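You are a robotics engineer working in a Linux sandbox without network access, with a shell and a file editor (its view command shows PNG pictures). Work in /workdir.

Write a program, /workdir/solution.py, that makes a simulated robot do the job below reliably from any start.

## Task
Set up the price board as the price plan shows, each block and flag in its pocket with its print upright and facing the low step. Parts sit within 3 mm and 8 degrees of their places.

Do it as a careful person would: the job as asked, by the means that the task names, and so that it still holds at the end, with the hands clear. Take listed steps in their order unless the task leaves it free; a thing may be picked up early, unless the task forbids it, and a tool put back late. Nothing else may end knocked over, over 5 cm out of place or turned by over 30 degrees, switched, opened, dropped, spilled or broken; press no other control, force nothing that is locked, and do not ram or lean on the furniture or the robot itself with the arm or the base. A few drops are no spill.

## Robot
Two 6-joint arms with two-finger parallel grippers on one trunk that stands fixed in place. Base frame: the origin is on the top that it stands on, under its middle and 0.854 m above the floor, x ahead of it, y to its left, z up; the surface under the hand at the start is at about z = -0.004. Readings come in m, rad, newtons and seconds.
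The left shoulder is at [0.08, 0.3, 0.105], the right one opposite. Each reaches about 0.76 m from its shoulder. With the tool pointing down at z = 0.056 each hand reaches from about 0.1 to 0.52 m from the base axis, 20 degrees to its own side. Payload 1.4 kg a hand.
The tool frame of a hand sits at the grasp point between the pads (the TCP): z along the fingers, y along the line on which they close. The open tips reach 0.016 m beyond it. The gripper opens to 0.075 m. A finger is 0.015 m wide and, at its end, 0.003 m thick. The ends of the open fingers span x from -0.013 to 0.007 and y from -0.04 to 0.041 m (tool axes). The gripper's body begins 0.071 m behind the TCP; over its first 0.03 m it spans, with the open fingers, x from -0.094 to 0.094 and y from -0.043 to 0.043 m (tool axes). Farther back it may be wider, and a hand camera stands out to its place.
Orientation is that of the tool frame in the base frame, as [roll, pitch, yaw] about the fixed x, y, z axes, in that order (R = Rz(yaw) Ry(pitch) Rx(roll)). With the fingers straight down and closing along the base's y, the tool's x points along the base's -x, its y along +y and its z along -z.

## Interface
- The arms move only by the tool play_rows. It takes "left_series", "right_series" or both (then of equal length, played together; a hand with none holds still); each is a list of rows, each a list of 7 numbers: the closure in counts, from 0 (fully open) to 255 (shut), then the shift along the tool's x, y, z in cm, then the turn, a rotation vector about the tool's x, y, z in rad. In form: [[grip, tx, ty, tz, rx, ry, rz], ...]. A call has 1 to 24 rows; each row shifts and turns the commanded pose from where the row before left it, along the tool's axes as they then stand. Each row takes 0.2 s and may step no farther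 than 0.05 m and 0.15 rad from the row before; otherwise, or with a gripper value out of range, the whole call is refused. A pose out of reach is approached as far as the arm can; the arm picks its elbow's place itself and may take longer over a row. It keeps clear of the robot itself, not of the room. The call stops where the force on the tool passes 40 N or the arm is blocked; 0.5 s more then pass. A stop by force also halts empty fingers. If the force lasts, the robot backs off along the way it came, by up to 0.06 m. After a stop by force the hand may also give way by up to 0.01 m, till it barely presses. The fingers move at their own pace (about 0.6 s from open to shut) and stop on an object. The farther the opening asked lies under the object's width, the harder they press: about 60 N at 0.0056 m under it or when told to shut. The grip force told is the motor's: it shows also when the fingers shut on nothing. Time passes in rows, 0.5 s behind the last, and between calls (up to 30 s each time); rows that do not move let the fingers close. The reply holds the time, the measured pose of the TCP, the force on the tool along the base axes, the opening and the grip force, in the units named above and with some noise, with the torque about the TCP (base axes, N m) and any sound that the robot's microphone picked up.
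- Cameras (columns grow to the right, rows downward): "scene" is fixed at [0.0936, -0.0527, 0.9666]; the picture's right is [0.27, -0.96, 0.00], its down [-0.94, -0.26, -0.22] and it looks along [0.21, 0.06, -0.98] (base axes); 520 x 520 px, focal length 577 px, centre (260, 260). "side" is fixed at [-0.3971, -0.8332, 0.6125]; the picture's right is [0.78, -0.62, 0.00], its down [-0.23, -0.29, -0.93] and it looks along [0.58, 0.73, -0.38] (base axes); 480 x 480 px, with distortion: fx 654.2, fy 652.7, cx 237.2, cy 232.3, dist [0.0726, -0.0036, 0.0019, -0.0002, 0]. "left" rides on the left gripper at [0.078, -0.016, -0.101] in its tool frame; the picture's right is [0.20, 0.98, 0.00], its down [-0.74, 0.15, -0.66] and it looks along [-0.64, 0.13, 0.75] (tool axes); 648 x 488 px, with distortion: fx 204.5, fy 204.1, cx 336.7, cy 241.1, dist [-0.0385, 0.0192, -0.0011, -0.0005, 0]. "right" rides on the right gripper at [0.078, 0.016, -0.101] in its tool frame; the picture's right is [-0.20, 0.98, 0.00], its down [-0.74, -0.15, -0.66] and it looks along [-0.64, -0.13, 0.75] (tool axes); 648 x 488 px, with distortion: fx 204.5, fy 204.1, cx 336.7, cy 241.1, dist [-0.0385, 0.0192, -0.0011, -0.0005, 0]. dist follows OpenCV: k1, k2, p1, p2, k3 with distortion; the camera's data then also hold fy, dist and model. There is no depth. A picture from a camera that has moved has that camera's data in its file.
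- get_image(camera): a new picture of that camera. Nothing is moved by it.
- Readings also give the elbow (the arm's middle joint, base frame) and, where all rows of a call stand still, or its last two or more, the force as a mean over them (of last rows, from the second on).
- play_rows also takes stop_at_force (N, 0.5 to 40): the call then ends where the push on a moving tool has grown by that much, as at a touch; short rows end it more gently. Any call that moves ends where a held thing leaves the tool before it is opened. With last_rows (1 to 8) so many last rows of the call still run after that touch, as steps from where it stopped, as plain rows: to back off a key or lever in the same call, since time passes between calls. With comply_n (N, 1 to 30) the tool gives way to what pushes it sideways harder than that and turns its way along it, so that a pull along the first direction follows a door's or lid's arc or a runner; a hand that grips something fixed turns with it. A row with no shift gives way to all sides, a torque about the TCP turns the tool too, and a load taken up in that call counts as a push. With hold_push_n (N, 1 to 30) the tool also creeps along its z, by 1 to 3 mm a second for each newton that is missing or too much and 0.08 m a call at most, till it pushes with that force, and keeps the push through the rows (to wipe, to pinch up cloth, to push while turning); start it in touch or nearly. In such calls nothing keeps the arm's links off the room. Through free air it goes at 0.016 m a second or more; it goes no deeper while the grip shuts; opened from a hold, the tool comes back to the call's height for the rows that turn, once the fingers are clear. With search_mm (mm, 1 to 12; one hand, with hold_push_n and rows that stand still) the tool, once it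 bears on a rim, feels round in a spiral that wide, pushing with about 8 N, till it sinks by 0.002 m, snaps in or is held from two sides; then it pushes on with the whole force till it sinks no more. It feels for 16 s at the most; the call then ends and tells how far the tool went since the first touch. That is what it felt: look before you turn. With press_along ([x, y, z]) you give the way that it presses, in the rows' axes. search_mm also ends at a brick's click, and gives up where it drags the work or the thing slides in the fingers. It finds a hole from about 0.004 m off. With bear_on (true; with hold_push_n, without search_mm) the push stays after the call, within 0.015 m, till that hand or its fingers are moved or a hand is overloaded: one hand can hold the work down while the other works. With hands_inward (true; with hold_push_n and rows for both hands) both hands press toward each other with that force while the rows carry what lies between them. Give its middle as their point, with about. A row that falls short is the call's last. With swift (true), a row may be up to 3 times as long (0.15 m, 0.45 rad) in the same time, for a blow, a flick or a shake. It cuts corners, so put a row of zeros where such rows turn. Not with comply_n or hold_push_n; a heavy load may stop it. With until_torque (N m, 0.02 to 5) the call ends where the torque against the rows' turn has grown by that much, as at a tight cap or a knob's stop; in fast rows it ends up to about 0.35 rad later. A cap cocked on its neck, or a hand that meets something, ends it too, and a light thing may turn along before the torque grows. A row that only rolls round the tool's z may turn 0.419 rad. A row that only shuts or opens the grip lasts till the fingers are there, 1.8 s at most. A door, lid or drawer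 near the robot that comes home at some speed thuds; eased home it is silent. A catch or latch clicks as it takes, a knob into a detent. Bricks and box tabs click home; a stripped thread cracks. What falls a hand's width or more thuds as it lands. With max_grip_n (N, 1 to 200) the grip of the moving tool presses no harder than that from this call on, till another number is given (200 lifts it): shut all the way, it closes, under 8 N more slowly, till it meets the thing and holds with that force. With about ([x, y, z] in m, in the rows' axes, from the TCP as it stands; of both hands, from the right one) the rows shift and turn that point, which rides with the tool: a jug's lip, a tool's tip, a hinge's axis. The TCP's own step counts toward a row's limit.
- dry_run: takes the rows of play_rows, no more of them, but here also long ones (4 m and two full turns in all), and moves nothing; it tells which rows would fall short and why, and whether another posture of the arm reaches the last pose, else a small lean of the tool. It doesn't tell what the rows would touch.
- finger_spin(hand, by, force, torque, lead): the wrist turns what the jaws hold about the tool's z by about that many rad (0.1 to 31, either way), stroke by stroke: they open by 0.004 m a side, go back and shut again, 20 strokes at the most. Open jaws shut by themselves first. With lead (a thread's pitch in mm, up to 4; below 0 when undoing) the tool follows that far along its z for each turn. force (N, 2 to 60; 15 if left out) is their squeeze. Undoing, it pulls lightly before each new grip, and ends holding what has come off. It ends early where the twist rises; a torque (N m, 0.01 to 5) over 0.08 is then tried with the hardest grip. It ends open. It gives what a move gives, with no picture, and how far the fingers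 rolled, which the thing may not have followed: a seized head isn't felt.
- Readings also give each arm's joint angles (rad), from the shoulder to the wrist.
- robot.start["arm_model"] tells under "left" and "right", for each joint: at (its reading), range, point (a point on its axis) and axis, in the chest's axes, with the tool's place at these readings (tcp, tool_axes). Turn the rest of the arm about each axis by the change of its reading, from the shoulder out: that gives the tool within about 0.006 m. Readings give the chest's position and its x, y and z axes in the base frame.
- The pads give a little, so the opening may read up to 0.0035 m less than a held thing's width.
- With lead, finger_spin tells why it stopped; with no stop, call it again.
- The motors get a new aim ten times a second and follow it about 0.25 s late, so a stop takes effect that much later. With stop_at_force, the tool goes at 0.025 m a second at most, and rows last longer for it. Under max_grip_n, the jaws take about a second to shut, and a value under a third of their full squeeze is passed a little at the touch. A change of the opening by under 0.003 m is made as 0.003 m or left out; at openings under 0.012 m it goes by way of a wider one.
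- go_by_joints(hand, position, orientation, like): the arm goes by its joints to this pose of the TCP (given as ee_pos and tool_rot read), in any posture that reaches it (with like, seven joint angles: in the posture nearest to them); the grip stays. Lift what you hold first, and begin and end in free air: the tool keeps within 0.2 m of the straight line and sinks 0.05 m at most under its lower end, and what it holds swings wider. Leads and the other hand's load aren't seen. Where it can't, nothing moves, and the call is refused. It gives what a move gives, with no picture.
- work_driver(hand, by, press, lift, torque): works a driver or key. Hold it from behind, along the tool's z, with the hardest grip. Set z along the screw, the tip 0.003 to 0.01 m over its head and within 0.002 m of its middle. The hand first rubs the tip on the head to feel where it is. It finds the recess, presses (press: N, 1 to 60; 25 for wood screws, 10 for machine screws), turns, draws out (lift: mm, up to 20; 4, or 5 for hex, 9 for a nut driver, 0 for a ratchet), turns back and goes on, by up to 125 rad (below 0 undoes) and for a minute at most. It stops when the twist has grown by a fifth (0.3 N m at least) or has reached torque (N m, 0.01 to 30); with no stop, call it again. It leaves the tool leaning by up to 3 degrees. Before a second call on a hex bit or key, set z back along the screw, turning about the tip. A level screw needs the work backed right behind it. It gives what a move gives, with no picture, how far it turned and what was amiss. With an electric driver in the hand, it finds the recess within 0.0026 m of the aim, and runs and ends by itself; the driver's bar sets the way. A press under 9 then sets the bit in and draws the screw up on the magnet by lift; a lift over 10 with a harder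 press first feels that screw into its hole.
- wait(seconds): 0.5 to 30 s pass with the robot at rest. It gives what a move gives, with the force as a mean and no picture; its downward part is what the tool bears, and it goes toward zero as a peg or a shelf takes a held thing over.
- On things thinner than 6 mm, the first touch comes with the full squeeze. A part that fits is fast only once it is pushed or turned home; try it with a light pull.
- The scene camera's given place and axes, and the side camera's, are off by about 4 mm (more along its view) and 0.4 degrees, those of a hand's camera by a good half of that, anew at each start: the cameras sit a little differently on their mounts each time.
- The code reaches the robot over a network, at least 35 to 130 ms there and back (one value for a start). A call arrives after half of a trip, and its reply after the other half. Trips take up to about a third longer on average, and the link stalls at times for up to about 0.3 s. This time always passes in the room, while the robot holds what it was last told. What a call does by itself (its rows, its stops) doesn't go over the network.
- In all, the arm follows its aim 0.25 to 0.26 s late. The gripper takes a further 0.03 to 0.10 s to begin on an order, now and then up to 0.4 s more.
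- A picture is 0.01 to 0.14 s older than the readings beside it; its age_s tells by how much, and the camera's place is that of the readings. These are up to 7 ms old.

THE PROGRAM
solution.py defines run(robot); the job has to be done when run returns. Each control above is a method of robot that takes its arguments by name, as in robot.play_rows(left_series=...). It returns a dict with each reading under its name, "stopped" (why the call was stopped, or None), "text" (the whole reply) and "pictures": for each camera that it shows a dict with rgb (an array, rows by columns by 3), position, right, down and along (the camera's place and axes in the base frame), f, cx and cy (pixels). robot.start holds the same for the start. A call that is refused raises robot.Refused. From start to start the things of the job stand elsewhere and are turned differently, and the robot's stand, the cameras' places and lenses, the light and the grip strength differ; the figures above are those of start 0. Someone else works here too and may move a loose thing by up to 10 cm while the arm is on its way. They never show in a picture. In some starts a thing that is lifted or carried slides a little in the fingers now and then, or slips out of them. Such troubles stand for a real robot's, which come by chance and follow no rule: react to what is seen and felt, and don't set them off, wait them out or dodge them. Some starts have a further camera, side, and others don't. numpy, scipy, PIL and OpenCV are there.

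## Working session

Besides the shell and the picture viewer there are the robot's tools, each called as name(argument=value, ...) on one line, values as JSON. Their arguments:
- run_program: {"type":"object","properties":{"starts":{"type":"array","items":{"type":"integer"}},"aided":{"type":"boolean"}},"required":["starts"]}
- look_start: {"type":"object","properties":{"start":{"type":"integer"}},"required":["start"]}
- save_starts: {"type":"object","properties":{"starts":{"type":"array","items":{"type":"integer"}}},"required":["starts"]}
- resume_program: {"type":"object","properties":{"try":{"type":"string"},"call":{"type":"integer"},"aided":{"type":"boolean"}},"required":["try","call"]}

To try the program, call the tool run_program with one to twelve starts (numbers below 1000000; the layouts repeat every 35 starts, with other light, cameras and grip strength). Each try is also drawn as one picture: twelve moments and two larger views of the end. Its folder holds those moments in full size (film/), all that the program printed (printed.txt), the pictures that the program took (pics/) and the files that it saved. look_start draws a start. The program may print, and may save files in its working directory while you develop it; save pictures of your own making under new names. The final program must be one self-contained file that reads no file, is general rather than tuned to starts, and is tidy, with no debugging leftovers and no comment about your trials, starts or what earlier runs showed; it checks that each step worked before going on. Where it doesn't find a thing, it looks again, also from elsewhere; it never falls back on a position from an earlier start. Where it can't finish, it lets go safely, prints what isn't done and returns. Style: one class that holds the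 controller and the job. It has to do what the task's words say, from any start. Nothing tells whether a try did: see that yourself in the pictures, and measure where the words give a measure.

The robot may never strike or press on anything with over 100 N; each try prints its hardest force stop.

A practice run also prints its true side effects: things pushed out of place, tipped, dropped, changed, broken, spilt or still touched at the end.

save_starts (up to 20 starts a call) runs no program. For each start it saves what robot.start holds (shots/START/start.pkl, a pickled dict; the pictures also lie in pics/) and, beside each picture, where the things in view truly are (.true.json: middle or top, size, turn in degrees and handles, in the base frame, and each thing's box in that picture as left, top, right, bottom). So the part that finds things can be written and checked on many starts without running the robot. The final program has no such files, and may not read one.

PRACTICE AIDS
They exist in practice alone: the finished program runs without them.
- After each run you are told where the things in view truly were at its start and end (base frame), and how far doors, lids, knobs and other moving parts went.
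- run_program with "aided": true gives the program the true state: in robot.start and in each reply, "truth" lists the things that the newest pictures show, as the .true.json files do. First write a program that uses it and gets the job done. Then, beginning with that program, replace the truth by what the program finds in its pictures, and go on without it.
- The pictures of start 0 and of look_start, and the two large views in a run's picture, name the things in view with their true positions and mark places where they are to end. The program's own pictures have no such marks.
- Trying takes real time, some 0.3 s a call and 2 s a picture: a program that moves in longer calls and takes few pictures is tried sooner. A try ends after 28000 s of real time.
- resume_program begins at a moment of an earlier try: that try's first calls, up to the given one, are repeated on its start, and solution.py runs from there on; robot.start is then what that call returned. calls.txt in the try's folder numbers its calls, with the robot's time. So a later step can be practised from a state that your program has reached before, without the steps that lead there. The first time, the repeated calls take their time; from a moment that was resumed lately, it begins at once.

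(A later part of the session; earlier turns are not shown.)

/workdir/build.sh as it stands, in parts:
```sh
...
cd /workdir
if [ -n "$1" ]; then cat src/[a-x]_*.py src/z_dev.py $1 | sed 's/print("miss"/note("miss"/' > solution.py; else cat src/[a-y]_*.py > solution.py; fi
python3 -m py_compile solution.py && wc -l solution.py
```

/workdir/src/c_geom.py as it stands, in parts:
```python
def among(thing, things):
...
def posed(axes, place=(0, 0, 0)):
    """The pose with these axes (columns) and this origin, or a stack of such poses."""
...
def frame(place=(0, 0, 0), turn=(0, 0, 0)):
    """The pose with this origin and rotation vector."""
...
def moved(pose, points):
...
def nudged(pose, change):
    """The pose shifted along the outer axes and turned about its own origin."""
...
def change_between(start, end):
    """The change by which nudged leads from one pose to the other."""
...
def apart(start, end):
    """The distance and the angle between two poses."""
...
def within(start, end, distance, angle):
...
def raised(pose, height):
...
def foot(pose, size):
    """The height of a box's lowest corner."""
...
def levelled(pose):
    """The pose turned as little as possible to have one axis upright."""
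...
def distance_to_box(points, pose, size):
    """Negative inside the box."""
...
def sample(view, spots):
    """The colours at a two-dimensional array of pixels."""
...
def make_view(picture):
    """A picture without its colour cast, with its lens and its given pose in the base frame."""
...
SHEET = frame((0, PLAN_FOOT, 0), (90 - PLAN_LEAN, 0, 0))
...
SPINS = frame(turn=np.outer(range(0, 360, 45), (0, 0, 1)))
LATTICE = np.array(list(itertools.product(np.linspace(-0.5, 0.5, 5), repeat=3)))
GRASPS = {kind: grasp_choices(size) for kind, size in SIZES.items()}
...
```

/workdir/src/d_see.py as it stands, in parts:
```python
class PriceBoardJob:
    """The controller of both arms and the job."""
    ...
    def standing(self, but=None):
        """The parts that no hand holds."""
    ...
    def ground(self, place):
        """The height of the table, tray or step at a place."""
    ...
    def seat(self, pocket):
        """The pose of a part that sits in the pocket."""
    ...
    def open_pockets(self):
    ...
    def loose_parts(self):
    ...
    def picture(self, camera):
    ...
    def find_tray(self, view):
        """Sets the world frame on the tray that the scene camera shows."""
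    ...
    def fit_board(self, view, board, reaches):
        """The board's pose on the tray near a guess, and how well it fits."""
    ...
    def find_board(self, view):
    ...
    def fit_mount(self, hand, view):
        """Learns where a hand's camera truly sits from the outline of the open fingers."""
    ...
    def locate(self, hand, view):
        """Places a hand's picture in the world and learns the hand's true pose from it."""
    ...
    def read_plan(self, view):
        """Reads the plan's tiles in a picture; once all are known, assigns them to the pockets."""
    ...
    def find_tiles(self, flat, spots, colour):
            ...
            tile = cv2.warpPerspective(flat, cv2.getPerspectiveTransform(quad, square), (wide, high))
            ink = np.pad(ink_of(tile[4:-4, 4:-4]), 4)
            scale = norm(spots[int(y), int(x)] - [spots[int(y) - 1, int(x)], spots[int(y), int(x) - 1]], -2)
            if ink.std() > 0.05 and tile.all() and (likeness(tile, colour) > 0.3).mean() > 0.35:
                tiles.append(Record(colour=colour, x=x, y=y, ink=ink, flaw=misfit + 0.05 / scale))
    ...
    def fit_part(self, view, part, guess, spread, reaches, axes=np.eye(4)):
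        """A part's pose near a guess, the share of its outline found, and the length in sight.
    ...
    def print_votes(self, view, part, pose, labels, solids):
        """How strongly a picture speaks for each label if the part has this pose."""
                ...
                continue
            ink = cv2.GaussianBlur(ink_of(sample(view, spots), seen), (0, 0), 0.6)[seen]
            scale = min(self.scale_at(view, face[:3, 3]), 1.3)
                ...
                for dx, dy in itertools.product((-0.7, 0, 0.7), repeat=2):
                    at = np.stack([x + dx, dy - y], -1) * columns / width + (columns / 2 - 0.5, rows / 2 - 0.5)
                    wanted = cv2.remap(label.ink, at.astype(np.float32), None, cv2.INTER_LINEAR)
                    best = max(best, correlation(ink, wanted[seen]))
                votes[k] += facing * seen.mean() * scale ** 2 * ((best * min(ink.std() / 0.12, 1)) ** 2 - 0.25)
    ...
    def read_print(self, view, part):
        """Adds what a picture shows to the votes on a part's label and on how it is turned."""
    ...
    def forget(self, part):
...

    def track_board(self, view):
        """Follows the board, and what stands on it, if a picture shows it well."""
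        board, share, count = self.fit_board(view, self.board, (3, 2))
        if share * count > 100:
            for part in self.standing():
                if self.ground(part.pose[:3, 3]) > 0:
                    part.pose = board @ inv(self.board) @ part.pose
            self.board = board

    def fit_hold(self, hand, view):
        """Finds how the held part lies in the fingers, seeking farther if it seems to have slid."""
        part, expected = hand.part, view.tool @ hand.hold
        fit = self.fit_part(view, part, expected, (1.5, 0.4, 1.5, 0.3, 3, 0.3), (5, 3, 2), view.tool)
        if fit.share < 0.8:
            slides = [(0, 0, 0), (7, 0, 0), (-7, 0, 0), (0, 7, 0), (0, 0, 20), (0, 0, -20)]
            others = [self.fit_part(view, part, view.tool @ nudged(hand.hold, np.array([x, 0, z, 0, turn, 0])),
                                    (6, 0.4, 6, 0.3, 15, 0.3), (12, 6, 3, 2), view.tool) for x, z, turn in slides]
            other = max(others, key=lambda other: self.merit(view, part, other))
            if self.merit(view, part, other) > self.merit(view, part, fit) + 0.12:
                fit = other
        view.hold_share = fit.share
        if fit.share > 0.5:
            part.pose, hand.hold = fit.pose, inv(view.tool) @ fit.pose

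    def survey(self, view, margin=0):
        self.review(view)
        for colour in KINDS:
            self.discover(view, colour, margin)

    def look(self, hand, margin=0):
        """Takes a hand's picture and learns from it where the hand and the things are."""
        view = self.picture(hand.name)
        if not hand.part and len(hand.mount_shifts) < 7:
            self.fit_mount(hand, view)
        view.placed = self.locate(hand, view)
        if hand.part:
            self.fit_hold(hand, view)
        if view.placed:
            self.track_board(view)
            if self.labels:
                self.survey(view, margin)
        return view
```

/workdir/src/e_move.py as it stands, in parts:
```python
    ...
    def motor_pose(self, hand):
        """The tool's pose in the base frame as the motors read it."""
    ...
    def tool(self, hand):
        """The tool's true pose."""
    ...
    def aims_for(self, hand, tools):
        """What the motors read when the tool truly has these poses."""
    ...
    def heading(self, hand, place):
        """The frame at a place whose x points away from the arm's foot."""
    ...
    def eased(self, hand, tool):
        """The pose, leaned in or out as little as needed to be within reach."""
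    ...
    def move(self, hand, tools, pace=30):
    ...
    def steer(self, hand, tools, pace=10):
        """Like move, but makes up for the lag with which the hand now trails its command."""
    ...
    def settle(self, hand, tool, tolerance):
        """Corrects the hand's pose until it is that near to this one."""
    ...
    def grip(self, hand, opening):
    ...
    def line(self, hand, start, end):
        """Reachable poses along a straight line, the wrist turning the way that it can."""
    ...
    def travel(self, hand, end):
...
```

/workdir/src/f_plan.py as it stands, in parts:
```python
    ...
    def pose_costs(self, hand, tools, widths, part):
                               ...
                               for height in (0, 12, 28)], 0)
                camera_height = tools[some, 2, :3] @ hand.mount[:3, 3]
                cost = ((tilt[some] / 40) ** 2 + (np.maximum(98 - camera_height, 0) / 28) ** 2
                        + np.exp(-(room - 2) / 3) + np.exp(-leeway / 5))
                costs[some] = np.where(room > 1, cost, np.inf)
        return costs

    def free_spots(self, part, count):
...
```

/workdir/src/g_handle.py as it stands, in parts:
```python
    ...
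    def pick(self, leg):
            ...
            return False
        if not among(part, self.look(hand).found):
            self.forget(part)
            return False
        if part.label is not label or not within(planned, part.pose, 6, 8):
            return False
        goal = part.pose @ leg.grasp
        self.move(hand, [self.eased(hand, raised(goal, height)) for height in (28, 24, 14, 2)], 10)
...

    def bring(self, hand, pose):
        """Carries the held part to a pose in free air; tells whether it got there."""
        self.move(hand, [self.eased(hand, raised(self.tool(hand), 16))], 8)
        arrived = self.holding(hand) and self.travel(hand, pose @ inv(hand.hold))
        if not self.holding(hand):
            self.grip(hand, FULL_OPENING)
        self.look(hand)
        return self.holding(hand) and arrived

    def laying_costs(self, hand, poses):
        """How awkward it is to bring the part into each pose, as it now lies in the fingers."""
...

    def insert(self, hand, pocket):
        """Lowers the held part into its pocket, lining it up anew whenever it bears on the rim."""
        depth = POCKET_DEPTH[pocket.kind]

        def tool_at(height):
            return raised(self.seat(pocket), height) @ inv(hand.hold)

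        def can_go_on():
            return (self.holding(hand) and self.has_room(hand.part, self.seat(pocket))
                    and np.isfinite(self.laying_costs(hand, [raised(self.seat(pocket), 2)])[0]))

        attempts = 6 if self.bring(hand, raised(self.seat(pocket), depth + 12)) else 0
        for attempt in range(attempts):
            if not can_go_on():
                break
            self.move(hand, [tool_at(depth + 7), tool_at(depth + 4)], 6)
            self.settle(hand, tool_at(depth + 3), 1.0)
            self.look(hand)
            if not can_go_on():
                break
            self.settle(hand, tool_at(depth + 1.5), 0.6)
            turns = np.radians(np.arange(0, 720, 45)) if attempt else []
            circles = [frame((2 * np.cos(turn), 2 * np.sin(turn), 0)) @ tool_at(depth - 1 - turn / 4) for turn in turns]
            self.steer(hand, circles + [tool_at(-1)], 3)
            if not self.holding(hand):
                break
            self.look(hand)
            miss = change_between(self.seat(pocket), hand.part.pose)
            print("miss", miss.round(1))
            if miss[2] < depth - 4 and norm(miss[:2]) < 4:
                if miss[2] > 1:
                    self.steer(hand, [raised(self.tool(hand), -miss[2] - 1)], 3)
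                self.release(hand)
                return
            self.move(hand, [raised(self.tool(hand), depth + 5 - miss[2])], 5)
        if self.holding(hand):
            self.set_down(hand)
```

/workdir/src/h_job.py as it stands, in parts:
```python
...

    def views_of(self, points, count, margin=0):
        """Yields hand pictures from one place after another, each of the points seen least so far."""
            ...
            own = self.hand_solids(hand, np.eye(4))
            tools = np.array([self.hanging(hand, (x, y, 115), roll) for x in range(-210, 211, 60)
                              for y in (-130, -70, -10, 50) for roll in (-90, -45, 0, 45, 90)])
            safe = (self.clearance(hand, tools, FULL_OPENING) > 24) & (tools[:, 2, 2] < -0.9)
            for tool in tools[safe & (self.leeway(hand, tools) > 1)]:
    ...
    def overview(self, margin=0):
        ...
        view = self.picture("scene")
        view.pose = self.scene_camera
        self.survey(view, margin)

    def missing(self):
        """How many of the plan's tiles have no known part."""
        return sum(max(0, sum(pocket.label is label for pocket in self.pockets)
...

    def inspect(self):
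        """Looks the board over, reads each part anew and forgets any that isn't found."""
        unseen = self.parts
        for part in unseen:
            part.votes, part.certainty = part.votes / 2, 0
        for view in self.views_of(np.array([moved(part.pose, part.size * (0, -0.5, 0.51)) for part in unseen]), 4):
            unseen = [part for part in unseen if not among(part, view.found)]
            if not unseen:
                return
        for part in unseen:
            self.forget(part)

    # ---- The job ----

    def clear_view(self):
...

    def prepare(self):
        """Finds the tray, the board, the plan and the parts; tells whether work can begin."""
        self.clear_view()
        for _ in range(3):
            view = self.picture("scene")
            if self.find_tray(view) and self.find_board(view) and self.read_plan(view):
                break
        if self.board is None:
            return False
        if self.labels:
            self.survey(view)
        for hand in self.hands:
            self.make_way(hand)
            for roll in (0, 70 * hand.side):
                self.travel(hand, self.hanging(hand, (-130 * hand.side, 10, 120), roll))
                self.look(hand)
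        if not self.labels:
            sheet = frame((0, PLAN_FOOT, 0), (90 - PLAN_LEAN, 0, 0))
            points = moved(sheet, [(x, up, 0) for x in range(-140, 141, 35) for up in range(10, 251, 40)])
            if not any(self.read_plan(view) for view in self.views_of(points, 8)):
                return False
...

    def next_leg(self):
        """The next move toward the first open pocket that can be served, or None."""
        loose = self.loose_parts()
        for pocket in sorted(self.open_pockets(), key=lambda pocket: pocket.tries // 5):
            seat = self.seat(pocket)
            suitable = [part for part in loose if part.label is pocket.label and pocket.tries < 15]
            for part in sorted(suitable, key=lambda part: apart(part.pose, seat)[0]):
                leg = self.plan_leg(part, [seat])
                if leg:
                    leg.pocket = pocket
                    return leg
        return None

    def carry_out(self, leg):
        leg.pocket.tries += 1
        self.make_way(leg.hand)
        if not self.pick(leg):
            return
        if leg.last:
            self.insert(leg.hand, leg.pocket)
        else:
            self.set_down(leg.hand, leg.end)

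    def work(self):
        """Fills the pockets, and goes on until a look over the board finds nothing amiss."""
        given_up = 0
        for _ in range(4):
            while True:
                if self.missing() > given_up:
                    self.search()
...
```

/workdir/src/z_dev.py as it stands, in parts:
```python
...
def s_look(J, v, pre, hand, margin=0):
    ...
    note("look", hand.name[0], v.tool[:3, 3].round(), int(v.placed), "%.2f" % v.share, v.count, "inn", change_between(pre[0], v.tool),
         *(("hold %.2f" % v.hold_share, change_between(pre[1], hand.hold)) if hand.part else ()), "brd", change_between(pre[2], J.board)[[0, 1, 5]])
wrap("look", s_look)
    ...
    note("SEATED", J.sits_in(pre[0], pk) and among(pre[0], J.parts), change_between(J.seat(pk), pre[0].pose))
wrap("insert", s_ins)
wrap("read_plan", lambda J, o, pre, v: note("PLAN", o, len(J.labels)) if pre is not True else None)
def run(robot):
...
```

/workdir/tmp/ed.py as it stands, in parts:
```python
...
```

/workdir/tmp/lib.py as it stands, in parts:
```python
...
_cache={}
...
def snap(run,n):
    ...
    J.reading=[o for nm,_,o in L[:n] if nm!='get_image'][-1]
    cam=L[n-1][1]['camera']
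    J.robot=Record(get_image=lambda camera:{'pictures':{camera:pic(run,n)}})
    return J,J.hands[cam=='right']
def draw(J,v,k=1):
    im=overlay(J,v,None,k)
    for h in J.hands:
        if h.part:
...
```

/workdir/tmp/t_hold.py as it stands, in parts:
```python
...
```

View /workdir/tmp/m0.png

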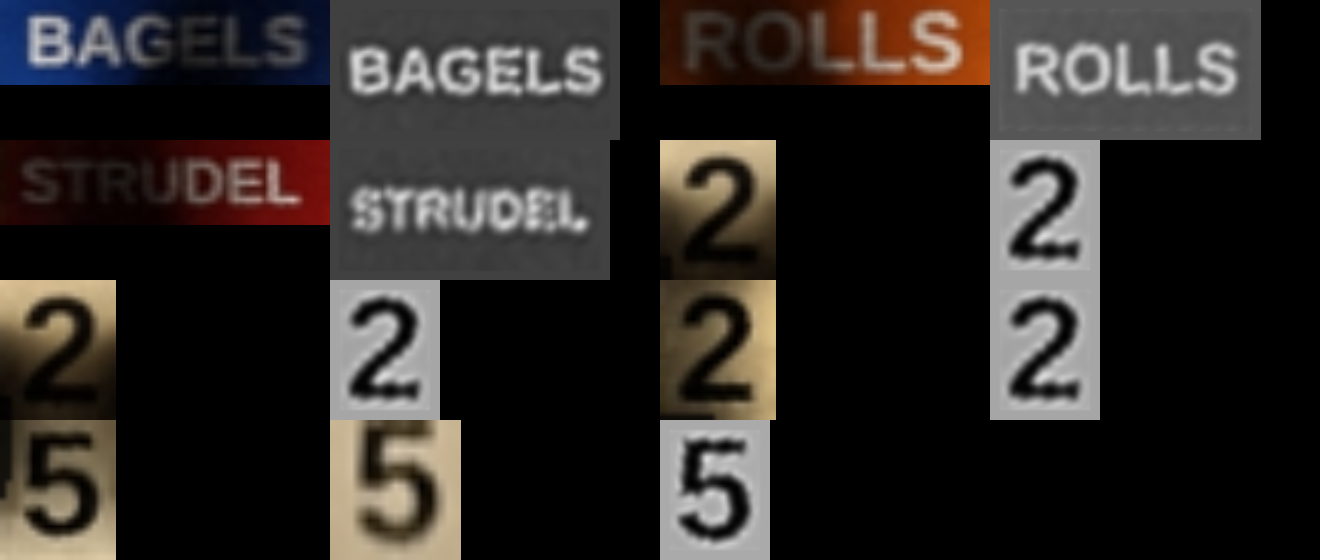

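```bash
cd /workdir/tmp && cat > t_votes.py <<'E'
from lib import *
import collections
R=collections.defaultdict(list)
for run in sys.argv[1:]:
  st,L,S=runlog(run)
  for n in sorted(S)[:130:3]:
    J,h=snap(run,n)
    if not J.labels: continue
    v=J.look(h); names={id(p.label):c for p,c in zip(J.pockets,'BRS521959888sn')}
    for p in v.found:
        lab,pose=p.label,p.pose; p.votes=0; J.read_print(v,p)
        ok=p.label is lab and apart(pose,p.pose)[1]<10
        R[names[id(lab)]].append(p.certainty*(1 if ok else -1))
for k,v in sorted(R.items()): print(k,len(v),np.percentile(v,[0,5,25,50,75]).round(2))
E
python3 - <<'E'
s=open('lib.py').read()
s=s.replace("""    cam=L[n-1][1]['camera']
""","""    cam=L[n-1][1]['camera']
    if ('K',run) not in _cache:
        K=PriceBoardJob(Record(start=st)); v=make_view(pic(run,3)); K.find_tray(v); K.read_plan(v); _cache['K',run]=K
    for p,q in zip(J.pockets[::-1],_cache['K',run].pockets[::-1]): p.label.ink=q.label.ink
    for h in J.hands: h.__dict__.setdefault('setbacks',[])
""")
open('lib.py','w').write(s)
E
python3 t_votes.py 007_start0; python3 - <<'E'
from ed import *
method('c_geom.py','ink_of','''
def ink_of(grey, blur, seen=True):
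    """How far each pixel's brightness lies from that around it, as a share of it."""
    weight = np.ones_like(grey) * seen
    around, total = (cv2.GaussianBlur(image, (0, 0), blur) for image in (grey * weight, weight))
    return weight * ((grey + 3) / (around / (total + 1e-6) + 3) - 1)
''')
sub('d_see.py','''            ink = np.pad(ink_of(tile[4:-4, 4:-4]), 4)
''','''            inner = tile[4:-4, 4:-4].mean(2)
            ink = ink_of(np.pad(inner, 8, constant_values=np.median(inner)), 8)
''')
sub('d_see.py','tile.all()','np.mean(tile > 0) > 0.97')
sub('d_see.py','ink.std() > 0.05','ink.std() > 0.04')
sub('d_see.py','ink_of(sample(view, spots), seen)','ink_of(sample(view, spots).mean(2), 4 * width / part.size[0], seen)')
sub('d_see.py','''                    at = np.stack([x + dx, dy - y], -1) * columns / width + (columns / 2 - 0.5, rows / 2 - 0.5)
                    wanted = cv2.remap(label.ink, at.astype(np.float32), None, cv2.INTER_LINEAR)
''','''                    at = np.stack([x + dx, dy - y], -1) * 2 * part.size[0] / width + (columns / 2, rows / 2)
                    wanted = cv2.remap(label.ink, np.float32(at - 0.5), None, cv2.INTER_LINEAR)
''')
E
echo; python3 t_votes.py 007_start0;  python3 t_hold.py 007_start0 | cut -c1-1900; echo; python3 t_scene.py | cut -c1-6,30-100
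```

```text
1 13 [0.29 0.29 0.3  0.35 0.38]
2 13 [0.   0.15 0.36 0.43 0.55]
5 32 [0.08 0.12 0.31 0.41 0.48]
8 20 [0.08 0.08 0.14 0.2  0.24]
9 26 [0.14 0.16 0.23 0.31 0.36]
B 19 [0.09 0.26 0.32 0.65 0.82]
R 20 [0.18 0.21 0.34 0.65 0.76]
S 21 [0.09 0.12 0.21 0.35 0.52]
n 9 [0.02 0.09 0.21 0.32 0.39]
s 16 [0.02 0.02 0.18 0.21 0.24]

1 13 [0.32 0.33 0.34 0.37 0.42]
2 13 [0.   0.17 0.4  0.48 0.63]
5 32 [0.09 0.12 0.38 0.47 0.55]
8 20 [0.07 0.09 0.17 0.23 0.3 ]
9 26 [0.18 0.19 0.26 0.35 0.42]
B 19 [0.09 0.27 0.34 0.78 0.84]
R 20 [0.17 0.18 0.31 0.67 0.74]
S 21 [0.1  0.12 0.24 0.41 0.64]
n 9 [0.02 0.09 0.21 0.33 0.37]
s 16 [0.02 0.02 0.24 0.31 0.34]
22 l blu v 0.98 0.66 [-2.1 -0.4 -0.9] b 0.94 275 | 26 l blu v 0.90 0.66 [-0.2  0.5  0.1] b 0.92 276 | 30 l blu v 0.95 0.72 [-0.9  1.2 -0.6] b 0.90 272 | 45 r ora v 0.91 0.62 [ 0.4 -0.5 -0.1] b 0.93 228 | 50 r ora v 0.94 0.62 [-0.   0.1 -0.1] b 0.92 217 | 53 r ora v 0.98 0.62 [-0.  0.  0.] b 0.85 207 | 63 r red v 0.83 0.70 [-0.5 -0.8 -0.5] b 0.82 198 | 68 r red v 0.96 0.72 [-0.2  0.3 -0.2] b 0.73 189 | 74 r red v 0.95 0.74 [-0.8  0.9 -0.6] b 0.69 187 | 90 r cre u 1.00 1.09 [-1.  -1.2 -1.5] b 0.88 286 | 92 r cre u 1.00 1.09 [-0.1  0.1 -0. ] b 0.89 285 | 98 r cre u 1.00 1.05 [ 0.  -0.1 -0. ] b 0.86 274 | 112 l cre u 0.76 0.85 [-0.1  0.2  0.4] b 0.81 322 | 115 l cre u 0.66 0.80 [-0.5  0.9  0.1] b 0.83 305 | 118 l cre u 0.57 0.76 [0.2 0.3 0.9] b 0.86 265 | 122 l cre u 0.70 0.70 [-8.1 -1.8 -5.3] b 0.89 265 | 125 l cre u 0.46 -0.39 [0. 0. 0.] b 0.87 258 | 129 l cre u 0.79 0.72 [-8.2 -1.6 -5.2] b 0.89 265 | 135 l cre u 0.59 -0.39 [-0.   0.4  2.4] b 0.89 262 | 139 l cre u 0.74 0.71 [-8.3 -1.6 -5.4] b 0.90 265 | 142 l cre u 0.44 -0.39 [0. 0. 0.] b 0.87 262 | 145 l cre u 0.30 -0.39 [0. 0. 0.] b 0.87 270 | 151 l cre u 0.62 -0.39 [-0.2  0.5  2.1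] b 0.88 262 | 154 l cre u 0.74 0.73 [-7.9 -2.5 -5.7] b 0.88 265 | 160 l cre u 0.44 -0.39 [0. 0. 0.] b 0.86 263 | 165 l cre u 0.95 0.93 [-8.4 -1.3 -6.1] b 0.73 133 | 180 r cre v 1.00 0.79 [-0.9 -0.2 -1.6] b 0.91 298 | 183 r cre v 0.95 0.79 [-0.1  0.2  0. ] b 0.91 284 | 189 r cre v 0.82 0.75 [-0.3  0.1 -0.3] b 0.87 276 | 201 l cre u 1.00 1.28 [-1.6  1.9 -1.8] b 0.77 241 | 204 l cre u 1.00 1.25 [-0.3  0.5 -0.2] b 0.72 234 | 209 l cre u 1.00 1.29 [-0.1 -0.  -0.2] b 0.71 223 | 224 r cre v 0.88 0.38 [-0.3  0.6  0.6] b 0.89 296 | 228 r cre v 0.89 0.38 [-0.3  0.4  0.3] b 0.87 293 | 234 r cre v 0.92 0.45 [0.  0.7 1.4] b 0.86 284 | 246 l cre v 0.99 0.75 [-0.6  1.4 -1.6] b 0.53 160 | 261 r cre v 0.88 0.72 [-1.2  1.6 -1.9] b 0.87 260 | 264 r cre v 0.9

0 yyy 10 258889195BSRsn maxrot 0.7 minshare 0.77 cert 0.035 2.0s
1 yyy 10 258889195BSRsn maxrot 0.8 minshare 0.91 cert 0.039 2.0s
2 yyy 10 258889195BSsn maxrot 1.0 minshare 0.86 cert 0.000 1.9s
3 yyy 10 258889195BSsn maxrot 0.7 minshare 0.90 cert 0.039 1.8s
4 yyn 0  0.3s
5 yyy 10 258889195BSRsn maxrot 1.8 minshare 0.89 cert 0.042 2.0s
6 yyy 10 258889195BSRsn maxrot 0.9 minshare 0.79 cert 0.044 2.1s
7 yyy 10 258889195BSs maxrot 1.4 minshare 0.95 cert 0.045 2.0s
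8 yyn 0  0.4s
9 yyy 10 258889195BSsn maxrot 0.9 minshare 0.86 cert 0.047 2.3s
10 yyy 10 258889195BSRsn maxrot 0.5 minshare 0.95 cert 0.046 2.2s
11 yyy 10 258889195BSRsn maxrot 0.8 minshare 0.72 cert 0.025 1.9s
12 yyy 10 258889195BSRsn maxrot 0.9 minshare 0.81 cert 0.037 2.0s
13 yyy 10 258889195BSRsn maxrot 0.3 minshare 0.74 cert 0.032 2.0s
14 yyy 10 258889195BSRsn maxrot 1.0 minshare 0.93 cert 0.043 2.1s
15 yyy 10 258889195BSsn maxrot 0.5 minshare 0.89 cert 0.043 2.1s
16 yyy 10 258889195BSRs maxrot 1.0 minshare 0.78 cert 0.040 2.0s
17 yyy 10 258889195BSRsn maxrot 0.7 minshare 0.76 cert 0.031 2.0s
18 yyy 10 258889195BSRsn maxrot 1.0 minshare 0.89 cert 0.053 2.1s
19 yyy 10 258889195BSRsn maxrot 0.7 minshare 0.83 cert 0.040 2.0s
20 yyy 10 258889195BSsn maxrot 0.9 minshare 0.79 cert 0.042 1.8s
21 yyy 10 258889195BSRsn maxrot 0.8 minshare 0.86 cert 0.039 1.9s
22 yyn 0  0.4s
23 yyy 10 258889195BSRsn maxrot 1.2 minshare 0.89 cert 0.041 2.0s
24 yyy 10 258889195BSRsn maxrot 1.6 minshare 0.72 cert 0.033 2.0s
25 yyy 10 258889195BSsn maxrot 0.8 minshare 0.83 cert 0.044 2.0s
26 yyy 10 258889195BSRsn maxrot 1.1 minshare 0.90 cert 0.038 2.1s
27 yyy 10 258889195BSRsn maxrot 1.2 minshare 0.84 cert 0.038 2.0s
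28 yyy 10 258889195BSRsn maxrot 0.6 minshare 0.77 cert 0.039 1.8s
29 yyy 10 258889195BSsn maxrot 1.1 minshare 0.96 cert 0.042 1.7s
30 yyy 10 258889195BSRsn maxrot 0.9 minshare 0.81 cert 0.045 1.8s
31 yyy 10 258889195BSsn maxrot 0.6 minshare 0.92 cert 0.030 1.8s
32 yyy 10 258889195BSRsn maxrot 0.9 minshare 0.72 cert 0.036 1.8s
33 yyy 10 258889195BSRs maxrot 1.0 minshare 0.70 cert 0.036 1.9s
34 yyy 10 258889195BSRsn maxrot 1.3 minshare 0.77 cert 0.041 2.0s
35 yyy 10 258889195BSRsn maxrot 1.5 minshare 0.86 cert 0.041 2.1s
36 yyy 10 258889195BSRsn maxrot 1.7 minshare 0.68 cert 0.040 2.1s
37 yyy 10 258889195BSRsn maxrot 1.6 minshare 0.81 cert 0.022 2.0s
38 yyy 10 258889195BSRsn maxrot 1.1 minshare 0.92 cert 0.042 1.8s
39 yyy 10 258889195BSRsn maxrot 0.9 minshare 0.72 cert 0.039 1.9s
```

```bash
cd /workdir/tmp && python3 - <<'E'
from ed import *
method('d_see.py','fit_hold','''
    def fit_hold(self, hand, view):
        """Finds how the held part lies in the fingers, seeking farther if it seems to have slid."""
        part, narrow, wide = hand.part, (1.5, 0.4, 1.5, 0.3, 3, 0.3), (6, 0.4, 6, 0.3, 15, 0.3)
        fit = self.fit_part(view, part, view.tool @ hand.hold, narrow, (5, 3, 2), view.tool)
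        merit = self.merit(view, part, fit)
        if min(fit.share, merit) < 0.8 and merit < 1.3:
            poses = view.tool @ nudged(hand.hold, SLIDES)
            votes = [self.print_votes(view, part, pose, [part.label], [])[0] for pose in poses]
            coarse = (SLIDES % (7.5, 1, 8, 1, 30, 1) == 0).all(1) & (np.count_nonzero(SLIDES, axis=1) < 2)
            others = [self.fit_part(view, part, pose, wide, (12, 6, 3, 2), view.tool) for pose in poses[coarse]]
            others += [self.fit_part(view, part, pose, wide, (5, 3, 2), view.tool) for pose in poses[np.argsort(votes)[-4:]]]
            other = max(others, key=lambda other: self.merit(view, part, other))
            if self.merit(view, part, other) > merit + 0.15:
                fit = other
        view.hold_share = fit.share
        if fit.share > 0.5:
            part.pose, hand.hold = fit.pose, inv(view.tool) @ fit.pose
''')
sub('c_geom.py','''LATTICE =''','''SLIDES = np.array(list(itertools.product(np.arange(-12, 13, 1.5), [0], (-4, 0, 4, 8), [0], range(-30, 31, 15), [0])))
LATTICE =''')
method('d_see.py','track_board','''
    def track_board(self, view):
        """Follows the board, and what stands on it; tells whether the picture shows it well."""
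        board, share, count = self.fit_board(view, self.board, (3, 2))
        if share * count > 100:
            for part in self.standing():
                if self.ground(part.pose[:3, 3]) > 0:
                    part.pose = board @ inv(self.board) @ part.pose
            self.board = board
        return share > 0.3 and share * count > 40
''')
method('d_see.py','look','''
    def look(self, hand, margin=0):
        """Takes a hand's picture and learns from it where the hand and the things are."""
        view = self.picture(hand.name)
        if not hand.part and len(hand.mount_shifts) < 7:
            self.fit_mount(hand, view)
        view.placed = self.locate(hand, view)
        if hand.part:
            self.fit_hold(hand, view)
        view.shows_board = view.placed and self.track_board(view)
        if view.placed and (self.pockets or self.read_plan(view)):
            self.survey(view, margin)
        return view
''')
method('e_move.py','hanging','''
    def hanging(self, hand, place, roll=0, lean=0):
        """The pose at a place with the fingers down and the camera toward the arm's foot."""
        return self.eased(hand, self.heading(hand, np.asarray(place, float))
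                          @ frame(turn=(0, 180 - lean, 0)) @ frame(turn=(0, 0, roll)))
''')
method('e_move.py','play','''
    def rows(self, hand, aims):
        """The rows that lead a hand from its present command through poses of the base frame."""
        closure = round(255 * (1 - hand.opening / FULL_OPENING))
        steps = [change_between(np.eye(4), inv(last) @ aim) for last, aim in zip([hand.aim, *aims], aims)]
        return {f"{hand.name}_series": [[closure, *np.r_[step[:3] / 10, np.radians(step[3:])].tolist()]
                                        for step in steps]}

    def play(self, hand, aims, pace=30):
        """Commands a hand through poses of the base frame; tells whether it ran to the end."""
        path = []
        for last, aim in zip([hand.aim, *aims], aims):
            change = change_between(last, aim)
            count = int(max(norm(change[:3]) / pace, norm(change[3:]) / 8)) + 1
            path += [nudged(last, change * k / count) for k in range(1, count + 1)]
        hand.parked = False
        while path:
            piece, path = path[:24], path[24:]
            self.reading = self.robot.play_rows(**self.rows(hand, piece))
            hand.aim = piece[-1]
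            if self.reading["stopped"] or "out of reach" in self.reading["text"]:
                hand.aim = self.motor_pose(hand)
                return False
        return True

    def can_reach(self, hand, tool):
        """Asks the robot whether the hand can take this pose, clear of the robot itself."""
        aims = self.aims_for(hand, np.array(self.line(hand, self.tool(hand), tool))[::-4][::-1])
        return "last pose" not in self.robot.dry_run(**self.rows(hand, aims))["text"]
''')
sub('f_plan.py','''                camera_height = tools[some, 2, :3] @ hand.mount[:3, 3]
                cost = ((tilt[some] / 40) ** 2 + (np.maximum(98 - camera_height, 0) / 28) ** 2
                        + np.exp(-(room - 2) / 3) + np.exp(-leeway / 5))
                costs[some] = np.where(room > 1, cost, np.inf)
        return costs
''','''                costs[some] = np.where(room > 1, np.exp(-(room - 2) / 3) + np.exp(-leeway / 5), np.inf)
        eyes = (tools @ hand.mount)[:, :3, 3]
        costs += (tilt / 40) ** 2 + (np.maximum(98 + tools[:, 2, 3] - eyes[:, 2], 0) / 28) ** 2
        costs += 1.5 * np.exp(-distance_to_box(eyes, frame(KEEP_OUT[0][0]), KEEP_OUT[0][1]) / 30)
        for failed in hand.setbacks:
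            costs += np.exp(-np.square((tools - failed)[:, :3] / (0.7, 0.7, 0.7, 30)).sum((1, 2)))
        return costs
''')
sub('g_handle.py','''        if not among(part, self.look(hand).found):
            self.forget(part)
            return False
        if part.label is not label or not within(planned, part.pose, 6, 8):
            return False
''','''        if not among(part, self.look(hand).found):
            self.forget(part)
        if not (among(part, self.loose_parts()) and part.label is label and within(planned, part.pose, 6, 8)):
            return False
''')
method('g_handle.py','bring','''
    def bring(self, hand, pose):
        """Carries the held part to a pose in free air; gives the picture from there, or None."""
        self.move(hand, [self.eased(hand, raised(self.tool(hand), 16))], 8)
        arrived = self.holding(hand) and self.travel(hand, pose @ inv(hand.hold))
        if not self.holding(hand):
            self.grip(hand, FULL_OPENING)
        view = self.look(hand)
        return view if arrived and hand.part else None
''')
method('g_handle.py','insert','''
    def insert(self, hand, pocket):
        """Lowers the held part into its pocket, lining it up anew whenever it bears on the rim."""
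        depth = POCKET_DEPTH[pocket.kind]

        def tool_at(height):
            return raised(self.seat(pocket), height) @ inv(hand.hold)

        def can_go_on(view):
            return (view and view.shows_board and self.has_room(hand.part, self.seat(pocket))
                    and np.isfinite(self.laying_costs(hand, [raised(self.seat(pocket), 2)])[0]))

        view = self.bring(hand, raised(self.seat(pocket), depth + 12))
        for attempt in range(5):
            if not can_go_on(view):
                break
            self.move(hand, [tool_at(depth + 7), tool_at(depth + 4)], 6)
            self.settle(hand, tool_at(depth + 3), 1.0)
            if not (self.holding(hand) and can_go_on(self.look(hand))):
                break
            self.settle(hand, tool_at(depth + 1.5), 0.6)
            turns = np.radians(np.arange(0, 720, 45)) if attempt else []
            circles = [frame((2 * np.cos(turn), 2 * np.sin(turn), 0)) @ tool_at(depth - 1 - turn / 4) for turn in turns]
            self.steer(hand, circles + [tool_at(-1)], 3)
            if not self.holding(hand):
                break
            view = self.look(hand)
            miss = change_between(self.seat(pocket), hand.part.pose)
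            print("miss", miss.round(1))
            if miss[2] < depth - 4 and norm(miss[:2]) < 4:
                if miss[2] > 1:
                    self.steer(hand, [raised(self.tool(hand), -miss[2] - 1)], 3)
                return self.release(hand)
            self.move(hand, [raised(self.tool(hand), depth + 5 - miss[2])], 5)
        if self.holding(hand):
            self.set_down(hand)
''')
sub('h_job.py','def views_of(self, points, count, margin=0):','def views_of(self, points, count, margin=0, lean=0):')
sub('h_job.py','(x, y, 115), roll)','(x, y, 115), roll, lean)')
sub('h_job.py','(tools[:, 2, 2] < -0.9)','(-tools[:, 2, 2] > np.cos(np.radians(lean + 26)))')
sub('h_job.py','''        view.pose = self.scene_camera
        self.survey(view, margin)
''','''        view.pose = self.scene_camera
        if self.fit_board(view, self.board, (3, 2))[1] < 0.3:
            self.find_board(view)
        self.survey(view, margin)
''')
method('h_job.py','inspect','''
    def inspect(self):
        """Looks the board over, reads each part on it anew and forgets any that isn't found."""
        unseen = [part for part in self.parts if self.ground(part.pose[:3, 3]) > 0]
        for part in unseen:
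            part.votes, part.certainty = part.votes / 2, min(part.certainty, 0.5)
        fronts = [moved(self.seat(pocket), np.multiply(SIZES[pocket.kind], (0, -0.5, 0.55))) for pocket in self.pockets]
        for view in self.views_of(np.array(fronts), 4):
            unseen = [part for part in unseen if not among(part, view.found)]
            if not unseen:
                return
        for part in unseen:
            self.forget(part)
''')
method('h_job.py','prepare','''
    def prepare(self):
        """Finds the tray, the board, the plan and the parts; tells whether work can begin."""
        self.clear_view()
        for _ in range(3):
            view = self.picture("scene")
            if self.find_tray(view) and self.find_board(view):
                break
        else:
            return False
        if self.read_plan(view):
            self.survey(view)
        for hand in self.hands:
            self.make_way(hand)
            for roll in (0, 70 * hand.side):
                self.travel(hand, self.hanging(hand, (-130 * hand.side, 10, 120), roll))
                self.look(hand)
        points = moved(SHEET, [(x, up, 0) for x in range(-140, 141, 35) for up in range(90, 251, 40)])
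        return bool(self.pockets) or any(self.pockets for _ in self.views_of(points, 8, lean=35))
''')
method('h_job.py','next_leg','''
    def next_leg(self):
        """The next move toward the first open pocket that can be served, or None."""
        loose = self.loose_parts()
        wanted = [(pocket, part) for pocket in sorted(self.open_pockets(), key=lambda pocket: pocket.tries // 5)
                  for part in sorted(loose, key=lambda part: apart(part.pose, self.seat(pocket))[0])
                  if part.label is pocket.label and pocket.tries < 15]
        for aside in (False, True):
            for pocket, part in wanted:
                goals = [self.seat(pocket)] if self.has_room(part, self.seat(pocket)) else []
                if aside:
                    flat = levelled(posed(part.pose[:3, :3]))
                    goals = self.stopovers(part, SPINS @ flat, 3) if self.ground(part.pose[:3, 3]) > 0 else []
                leg = goals and self.plan_leg(part, goals)
                if leg:
                    leg.pocket, leg.seating = pocket, leg.last and not aside
                    return leg
        return None
''')
method('h_job.py','carry_out','''
    def carry_out(self, leg):
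        """Makes one move, and remembers the pose at which it failed, if it does."""
        hand, start, end = leg.hand, leg.part.pose @ leg.grasp, leg.end @ leg.grasp
        self.make_way(hand)
        blocked = [tool for tool in (start, end) if not self.can_reach(hand, raised(tool, -3))]
        leg.pocket.tries += 0.25 if blocked else 1
        if blocked or not self.pick(leg):
            hand.setbacks += blocked or [start]
        elif leg.seating:
            self.insert(hand, leg.pocket)
            if among(leg.pocket, self.open_pockets()):
                hand.setbacks.append(end)
        else:
            self.set_down(hand, leg.end)
''')
sub('z_dev.py','wrap("insert", s_ins)','''wrap("insert", s_ins)
wrap("can_reach", lambda J, o, pre, h, t: note("BLOCKED", h.name, t[:3, 3]) if pre is not True and not o else None)''')
sub('z_dev.py','''change_between(pre[2], J.board)[[0, 1, 5]])''','''int(v.shows_board), change_between(pre[2], J.board)[[0, 1, 5]])''')
E
python3 t_hold.py 007_start0 | tr '|' '\n' | sed -n 13,27p; python3 t_planner.py 0 2 3 4 19; cd ..; ./build.sh exp/full.py
cat > tmp/rep.py <<'E'
import sys,glob,re,shutil,os
for d in sorted(glob.glob(f'/workdir/runs/{sys.argv[1]}*')):
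    shutil.rmtree(d+'/pics',ignore_errors=True)
    if not os.path.exists(d+'/notes.txt'): continue
    out=[]
    for l in open(d+'/notes.txt'):
        l=re.sub(r'\[\s+','[',re.sub(r'\s+',' ',l.strip())); w=l.split()
        if len(w)<2 or not w[0].isdigit(): out.append('\n'+l); continue
        n,k=w[:2]; vec=[[float(x) for x in v.split()] for v in re.findall(r'\[([-\d. ]+)\]',l)]
        if k=='look':
            m=re.search(r'\] (\d) ([\d.]+) (\d+)',l); h=re.search(r'hold ([\d.]+)',l)
            if m[1]=='0' or float(m[2])<0.55: out.append(f'<{n} view {m[1]} {m[2]} {m[3]}>')
            if h and (float(h[1])<0.6 or max(map(abs,vec[2][:3]))>3 or max(map(abs,vec[2][3:]))>5): out.append(f'<{n} hold {h[1]} {vec[2][0]} {vec[2][2]} {vec[2][4]}>')
        elif k=='PICK':
            m=re.search(r'(left|right) (\w) (\d+)',l); out.append(f'| {n}:{w[2]} {m[1][0].upper()}{m[2]}{m[3]}')
        elif k=='picked':
            if w[2]=='False': out.append('NOPICK')
        elif k=='miss': out.append('m%.0f'%vec[0][2])
        elif k=='SEATED': out.append('ok' if w[2]=='True' else f'UNSEATED{n}{vec[0]}')
        elif k=='SET_DOWN' and len(w)==2: out.append('dn')
        elif k=='NEW': out.append(f'NEW{n} {w[2]} '+str([round(x) for x in vec[0]]).replace(' ',''))
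        elif k=='forget': out.append(f'forget{n} {w[2]}')
        elif k=='PLAN': out.append('P'+w[2][0]+w[3])
        else: out.append(l[:150])
    print(d.split('/')[-1],' '.join(out),'\n')
E
```

```text
 112 l cre u 0.76 0.85 [-0.1  0.2  0.4] b 0.81 322 
 115 l cre u 0.66 0.80 [-0.5  0.9  0.1] b 0.83 305 
 118 l cre u 0.57 0.76 [0.2 0.3 0.9] b 0.86 265 
 122 l cre u 0.72 0.75 [-7.7 -2.5 -5.3] b 0.89 265 
 125 l cre u 0.59 0.76 [-7.7 -2.7 -5.6] b 0.89 260 
 129 l cre u 0.81 0.75 [-8.1 -2.  -5.2] b 0.89 265 
 135 l cre u 0.77 0.80 [-7.5 -3.1 -5.6] b 0.90 257 
 139 l cre u 0.74 0.77 [-7.7 -2.7 -5.5] b 0.90 265 
 142 l cre u 0.60 0.79 [ -9.2  -5.  -15.6] b 0.88 257 
 145 l cre u 0.72 0.79 [-7.5 -3.1 -5.4] b 0.89 265 
 151 l cre u 0.71 0.80 [-7.5 -3.2 -5.9] b 0.90 257 
 154 l cre u 0.75 0.76 [-7.6 -3.  -5.6] b 0.88 265 
 160 l cre u 0.69 0.74 [-7.7 -2.8 -6. ] b 0.88 258 
 165 l cre u 0.95 0.93 [-8.5 -1.3 -6.1] b 0.73 133 
 180 r cre v 1.00 0.79 [-0.9 -0.2 -1.6] b 0.91 298 
0  B:Lv5'(2.9) R:Rv0'(2.5) S:Rv5'(2.7) 5:Lu0'(4.5)Ru0' 2:Lu20'(3.2) 1:Ru5'(2.9) 9:Rv5'(2.7) 5:Lv0'(4.6)Rv0' 9:Rv15'(4.1) 8:Lv0'(4.7)Rv0' 8:Lv5'(5.2)Rv0' 8:Lv5'(5.2)Rv0' s:Rv0'(2.1) n:Rv0'(2.1) 10.3s
2  B:Lv0'(2.7) R:Rv15'(5.1)Lv0' S:Lv5'(2.8) 5:Lu5'(3.4) 2:Lu0'(2.7) 1:Lu0'(2.5) 9:Lu15'(3.5) 5:Lv10'(3.3) 9:Lv5'(3.0) 8:Lv0'(4.8)Rv5' 8:Lv5'(5.3)Rv5' 8:Lv5'(5.4)Rv5' s:Rv10'(2.7) n:Ru20'(5.3) 8.2s
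3  B:Lv0'(2.6) R:Lv15'(4.3) S:Lv0'(2.6) 5:Lu5'(2.8) 2:Lu0'(2.5) 1:Lu0'(2.4) 9:Lu15'(3.3) 5:Lv5'(2.9) 9:Lv5'(2.8) 8:Lv0'(4.8)Rv0' 8:Lv10'(4.7) 8:Lv5'(5.3)Rv0' s:Rv10'(2.7) n:Rv25'(3.6) 7.7s
4  B:Lv5'(2.8) R:Ru15'(4.7) S:Lv10'(3.1) 5:Lu15'(4.2) 2:Lu5'(3.0) 1:Lu0'(2.6) 9:Lu20'(3.9) 5:Lv15'(4.0) 9:Lv10'(3.2) 8:Lv0'(4.8)Rv0' 8:Lv5'(5.2)Rv0' 8:Lv5'(5.3)Rv0' s:Rv5'(2.6) n:Rv15'(3.0) 8.0s
19  B:Lv5'(2.9) R:Rv20'(3.7) S:Lv15'(3.7) 5:Lu0'(4.7)Ru0' 2:Lv10'(3.5) 1:Lu5'(2.9) 9:Rv15'(3.7) 5:Lv0'(4.7)Rv0' 9:Lv15'(3.7) 8:Lv0'(4.7)Rv0' 8:Lv5'(5.1)Rv0' 8:Lv5'(5.2)Rv0' s:Rv10'(2.5) n:Ru15'(3.6) 9.1s
1525 solution.py
```

run_program(starts=[4,22,2])

```text
start 4: the program ran to its end; ended at 669 s after 493 calls; force stops 0; side effects: none; picture: runs/009_start4/film.png
truly, at the start (base frame, m): strudel name block middle [0.479, 0.071, 0.022], turned -81.0 degrees; number block middle [0.288, 0.204, 0.022], turned -81.0 degrees; number block middle [0.347, 0.213, 0.022], turned -81.0 degrees; number block middle [0.455, 0.286, 0.022], turned -81.0 degrees; rolls name block middle [0.493, -0.023, 0.022], turned -81.0 degrees; number block middle [0.222, 0.251, 0.022], turned -81.0 degrees; number block middle [0.28, 0.26, 0.022], turned -81.0 degrees; number block middle [0.397, 0.277, 0.022], turned -81.0 degrees; bagels name block middle [0.465, 0.165, 0.022], turned -81.0 degrees; number block middle [0.405, 0.222, 0.022], turned -81.0 degrees; number block middle [0.23, 0.195, 0.022], turned -81.0 degrees; number block middle [0.338, 0.268, 0.022], turned -81.0 degrees; sale flag middle [0.477, -0.126, 0.028], turned -81.0 degrees; new flag middle [0.536, -0.117, 0.028], turned -81.0 degrees; rusk pouch middle [0.403, -0.259, 0.009], turned -83.0 degrees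; rusk pouch middle [0.42, -0.372, 0.009], turned -78.0 degrees
truly, at the end (base frame, m): strudel name block middle [0.26, -0.002, 0.032], turned -80.0 degrees; number block middle [0.273, -0.085, 0.032], turned -81.0 degrees; number block middle [0.373, -0.101, 0.048], turned -81.0 degrees; number block middle [0.282, -0.147, 0.032], turned -82.0 degrees; rolls name block middle [0.307, 0.006, 0.04], turned -81.0 degrees; number block middle [0.32, -0.078, 0.04], turned -82.0 degrees; number block middle [0.324, -0.109, 0.04], turned -82.0 degrees; number block middle [0.329, -0.14, 0.04], turned -81.0 degrees; bagels name block middle [0.355, 0.014, 0.048], turned -81.0 degrees; number block middle [0.367, -0.069, 0.048], turned -81.0 degrees; number block middle [0.278, -0.117, 0.032], turned -82.0 degrees; number block middle [0.377, -0.133, 0.048], turned -81.0 degrees; sale flag middle [0.396, 0.004, 0.058], turned -82.0 degrees; new flag middle [0.412, -0.095, 0.058], turned -82.0 degrees; shop scale tare button middle [0.338, 0.414, 0.062], slid to -0.0 (shut 0.0, open 0.002); rusk pouch middle [0.42, -0.372, 0.009], turned -78.0 degrees
truly, parts that move: shop scale tare button slides from 0 (shut) to 2 (open) mm: -0 at the start, -0 to -0 on the way, -0 at the end

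start 22: the program ran to its end; ended at 747 s after 527 calls; force stops 0; side effects: none; picture: runs/009_start22/film.png
truly, at the start (base frame, m): strudel name block middle [0.486, 0.014, 0.021], turned -87.0 degrees; number block middle [0.308, 0.164, 0.021], turned -87.0 degrees; number block middle [0.367, 0.168, 0.021], turned -87.0 degrees; number block middle [0.482, 0.23, 0.021], turned -87.0 degrees; rolls name block middle [0.491, -0.081, 0.021], turned -87.0 degrees; number block middle [0.246, 0.217, 0.021], turned -87.0 degrees; number block middle [0.305, 0.22, 0.021], turned -87.0 degrees; number block middle [0.423, 0.227, 0.021], turned -87.0 degrees; bagels name block middle [0.48, 0.109, 0.021], turned -87.0 degrees; number block middle [0.426, 0.171, 0.021], turned -87.0 degrees; number block middle [0.249, 0.161, 0.021], turned -87.0 degrees; number block middle [0.364, 0.224, 0.021], turned -87.0 degrees; sale flag middle [0.465, -0.182, 0.027], turned -87.0 degrees; new flag middle [0.525, -0.179, 0.027], turned -87.0 degrees; shop scale tare button middle [0.377, 0.369, 0.061], slid to -0.0 (shut 0.0, open 0.002); rusk pouch middle [0.379, -0.307, 0.007], turned -89.0 degrees
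truly, at the end (base frame, m): strudel name block middle [0.26, -0.038, 0.031], turned -87.0 degrees; number block middle [0.264, -0.121, 0.031], turned -87.0 degrees; number block middle [0.363, -0.148, 0.047], turned -87.0 degrees; number block middle [0.269, -0.186, 0.031], turned -87.0 degrees; rolls name block middle [0.308, -0.034, 0.039], turned -87.0 degrees; number block middle [0.313, -0.119, 0.039], turned -87.0 degrees; number block middle [0.315, -0.15, 0.039], turned -86.0 degrees; number block middle [0.317, -0.183, 0.039], turned -87.0 degrees; bagels name block middle [0.356, -0.031, 0.047], turned -86.0 degrees; number block middle [0.36, -0.115, 0.047], turned -87.0 degrees; number block middle [0.266, -0.154, 0.031], turned -87.0 degrees; number block middle [0.365, -0.18, 0.047], turned -87.0 degrees; sale flag middle [0.397, -0.047, 0.057], turned -87.0 degrees; new flag middle [0.403, -0.145, 0.057], turned -87.0 degrees; shop scale tare button middle [0.377, 0.369, 0.061], slid to -0.0 (shut 0.0, open 0.002); rusk pouch middle [0.385, -0.422, 0.008], turned -84.0 degrees
truly, parts that move: shop scale tare button slides from 0 (shut) to 2 (open) mm: -0 at the start, -0 to -0 on the way, -0 at the end

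start 2: the program ran to its end; ended at 756 s after 549 calls; force stops 0; side effects: none; picture: runs/009_start2/film.png
truly, at the start (base frame, m): strudel name block middle [0.467, 0.088, 0.019], turned -78.0 degrees; number block middle [0.268, 0.21, 0.019], turned -78.0 degrees; number block middle [0.326, 0.222, 0.019], turned -78.0 degrees; number block middle [0.43, 0.301, 0.019], turned -78.0 degrees; rolls name block middle [0.486, -0.005, 0.019], turned -78.0 degrees; number block middle [0.199, 0.253, 0.019], turned -78.0 degrees; number block middle [0.257, 0.265, 0.019], turned -78.0 degrees; number block middle [0.372, 0.289, 0.019], turned -78.0 degrees; bagels name block middle [0.447, 0.181, 0.019], turned -78.0 degrees; number block middle [0.384, 0.234, 0.019], turned -78.0 degrees; number block middle [0.211, 0.198, 0.019], turned -78.0 degrees; number block middle [0.315, 0.277, 0.019], turned -78.0 degrees; sale flag middle [0.476, -0.109, 0.025], turned -78.0 degrees; new flag middle [0.534, -0.097, 0.025], turned -78.0 degrees; rusk pouch middle [0.409, -0.246, 0.005], turned -80.0 degrees; rusk pouch middle [0.433, -0.358, 0.006], turned -75.0 degrees
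truly, at the end (base frame, m): strudel name block middle [0.251, 0.003, 0.029], turned -78.0 degrees; number block middle [0.269, -0.079, 0.029], turned -79.0 degrees; number block middle [0.369, -0.09, 0.045], turned -78.0 degrees; number block middle [0.282, -0.141, 0.029], turned -77.0 degrees; rolls name block middle [0.299, 0.013, 0.037], turned -78.0 degrees; number block middle [0.315, -0.069, 0.037], turned -78.0 degrees; number block middle [0.323, -0.1, 0.037], turned -78.0 degrees; number block middle [0.33, -0.131, 0.037], turned -78.0 degrees; bagels name block middle [0.346, 0.023, 0.045], turned -78.0 degrees; number block middle [0.363, -0.06, 0.045], turned -78.0 degrees; number block middle [0.275, -0.11, 0.029], turned -78.0 degrees; number block middle [0.376, -0.122, 0.045], turned -78.0 degrees; sale flag middle [0.387, 0.015, 0.055], turned -78.0 degrees; new flag middle [0.409, -0.083, 0.055], turned -78.0 degrees; shop scale tare button middle [0.306, 0.422, 0.059], slid to -0.0 (shut 0.0, open 0.002); rusk pouch middle [0.433, -0.358, 0.006], turned -75.0 degrees
truly, parts that move: shop scale tare button slides from 0 (shut) to 2 (open) mm: -0 at the start, -0 to -0 on the way, -0 at the end
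```

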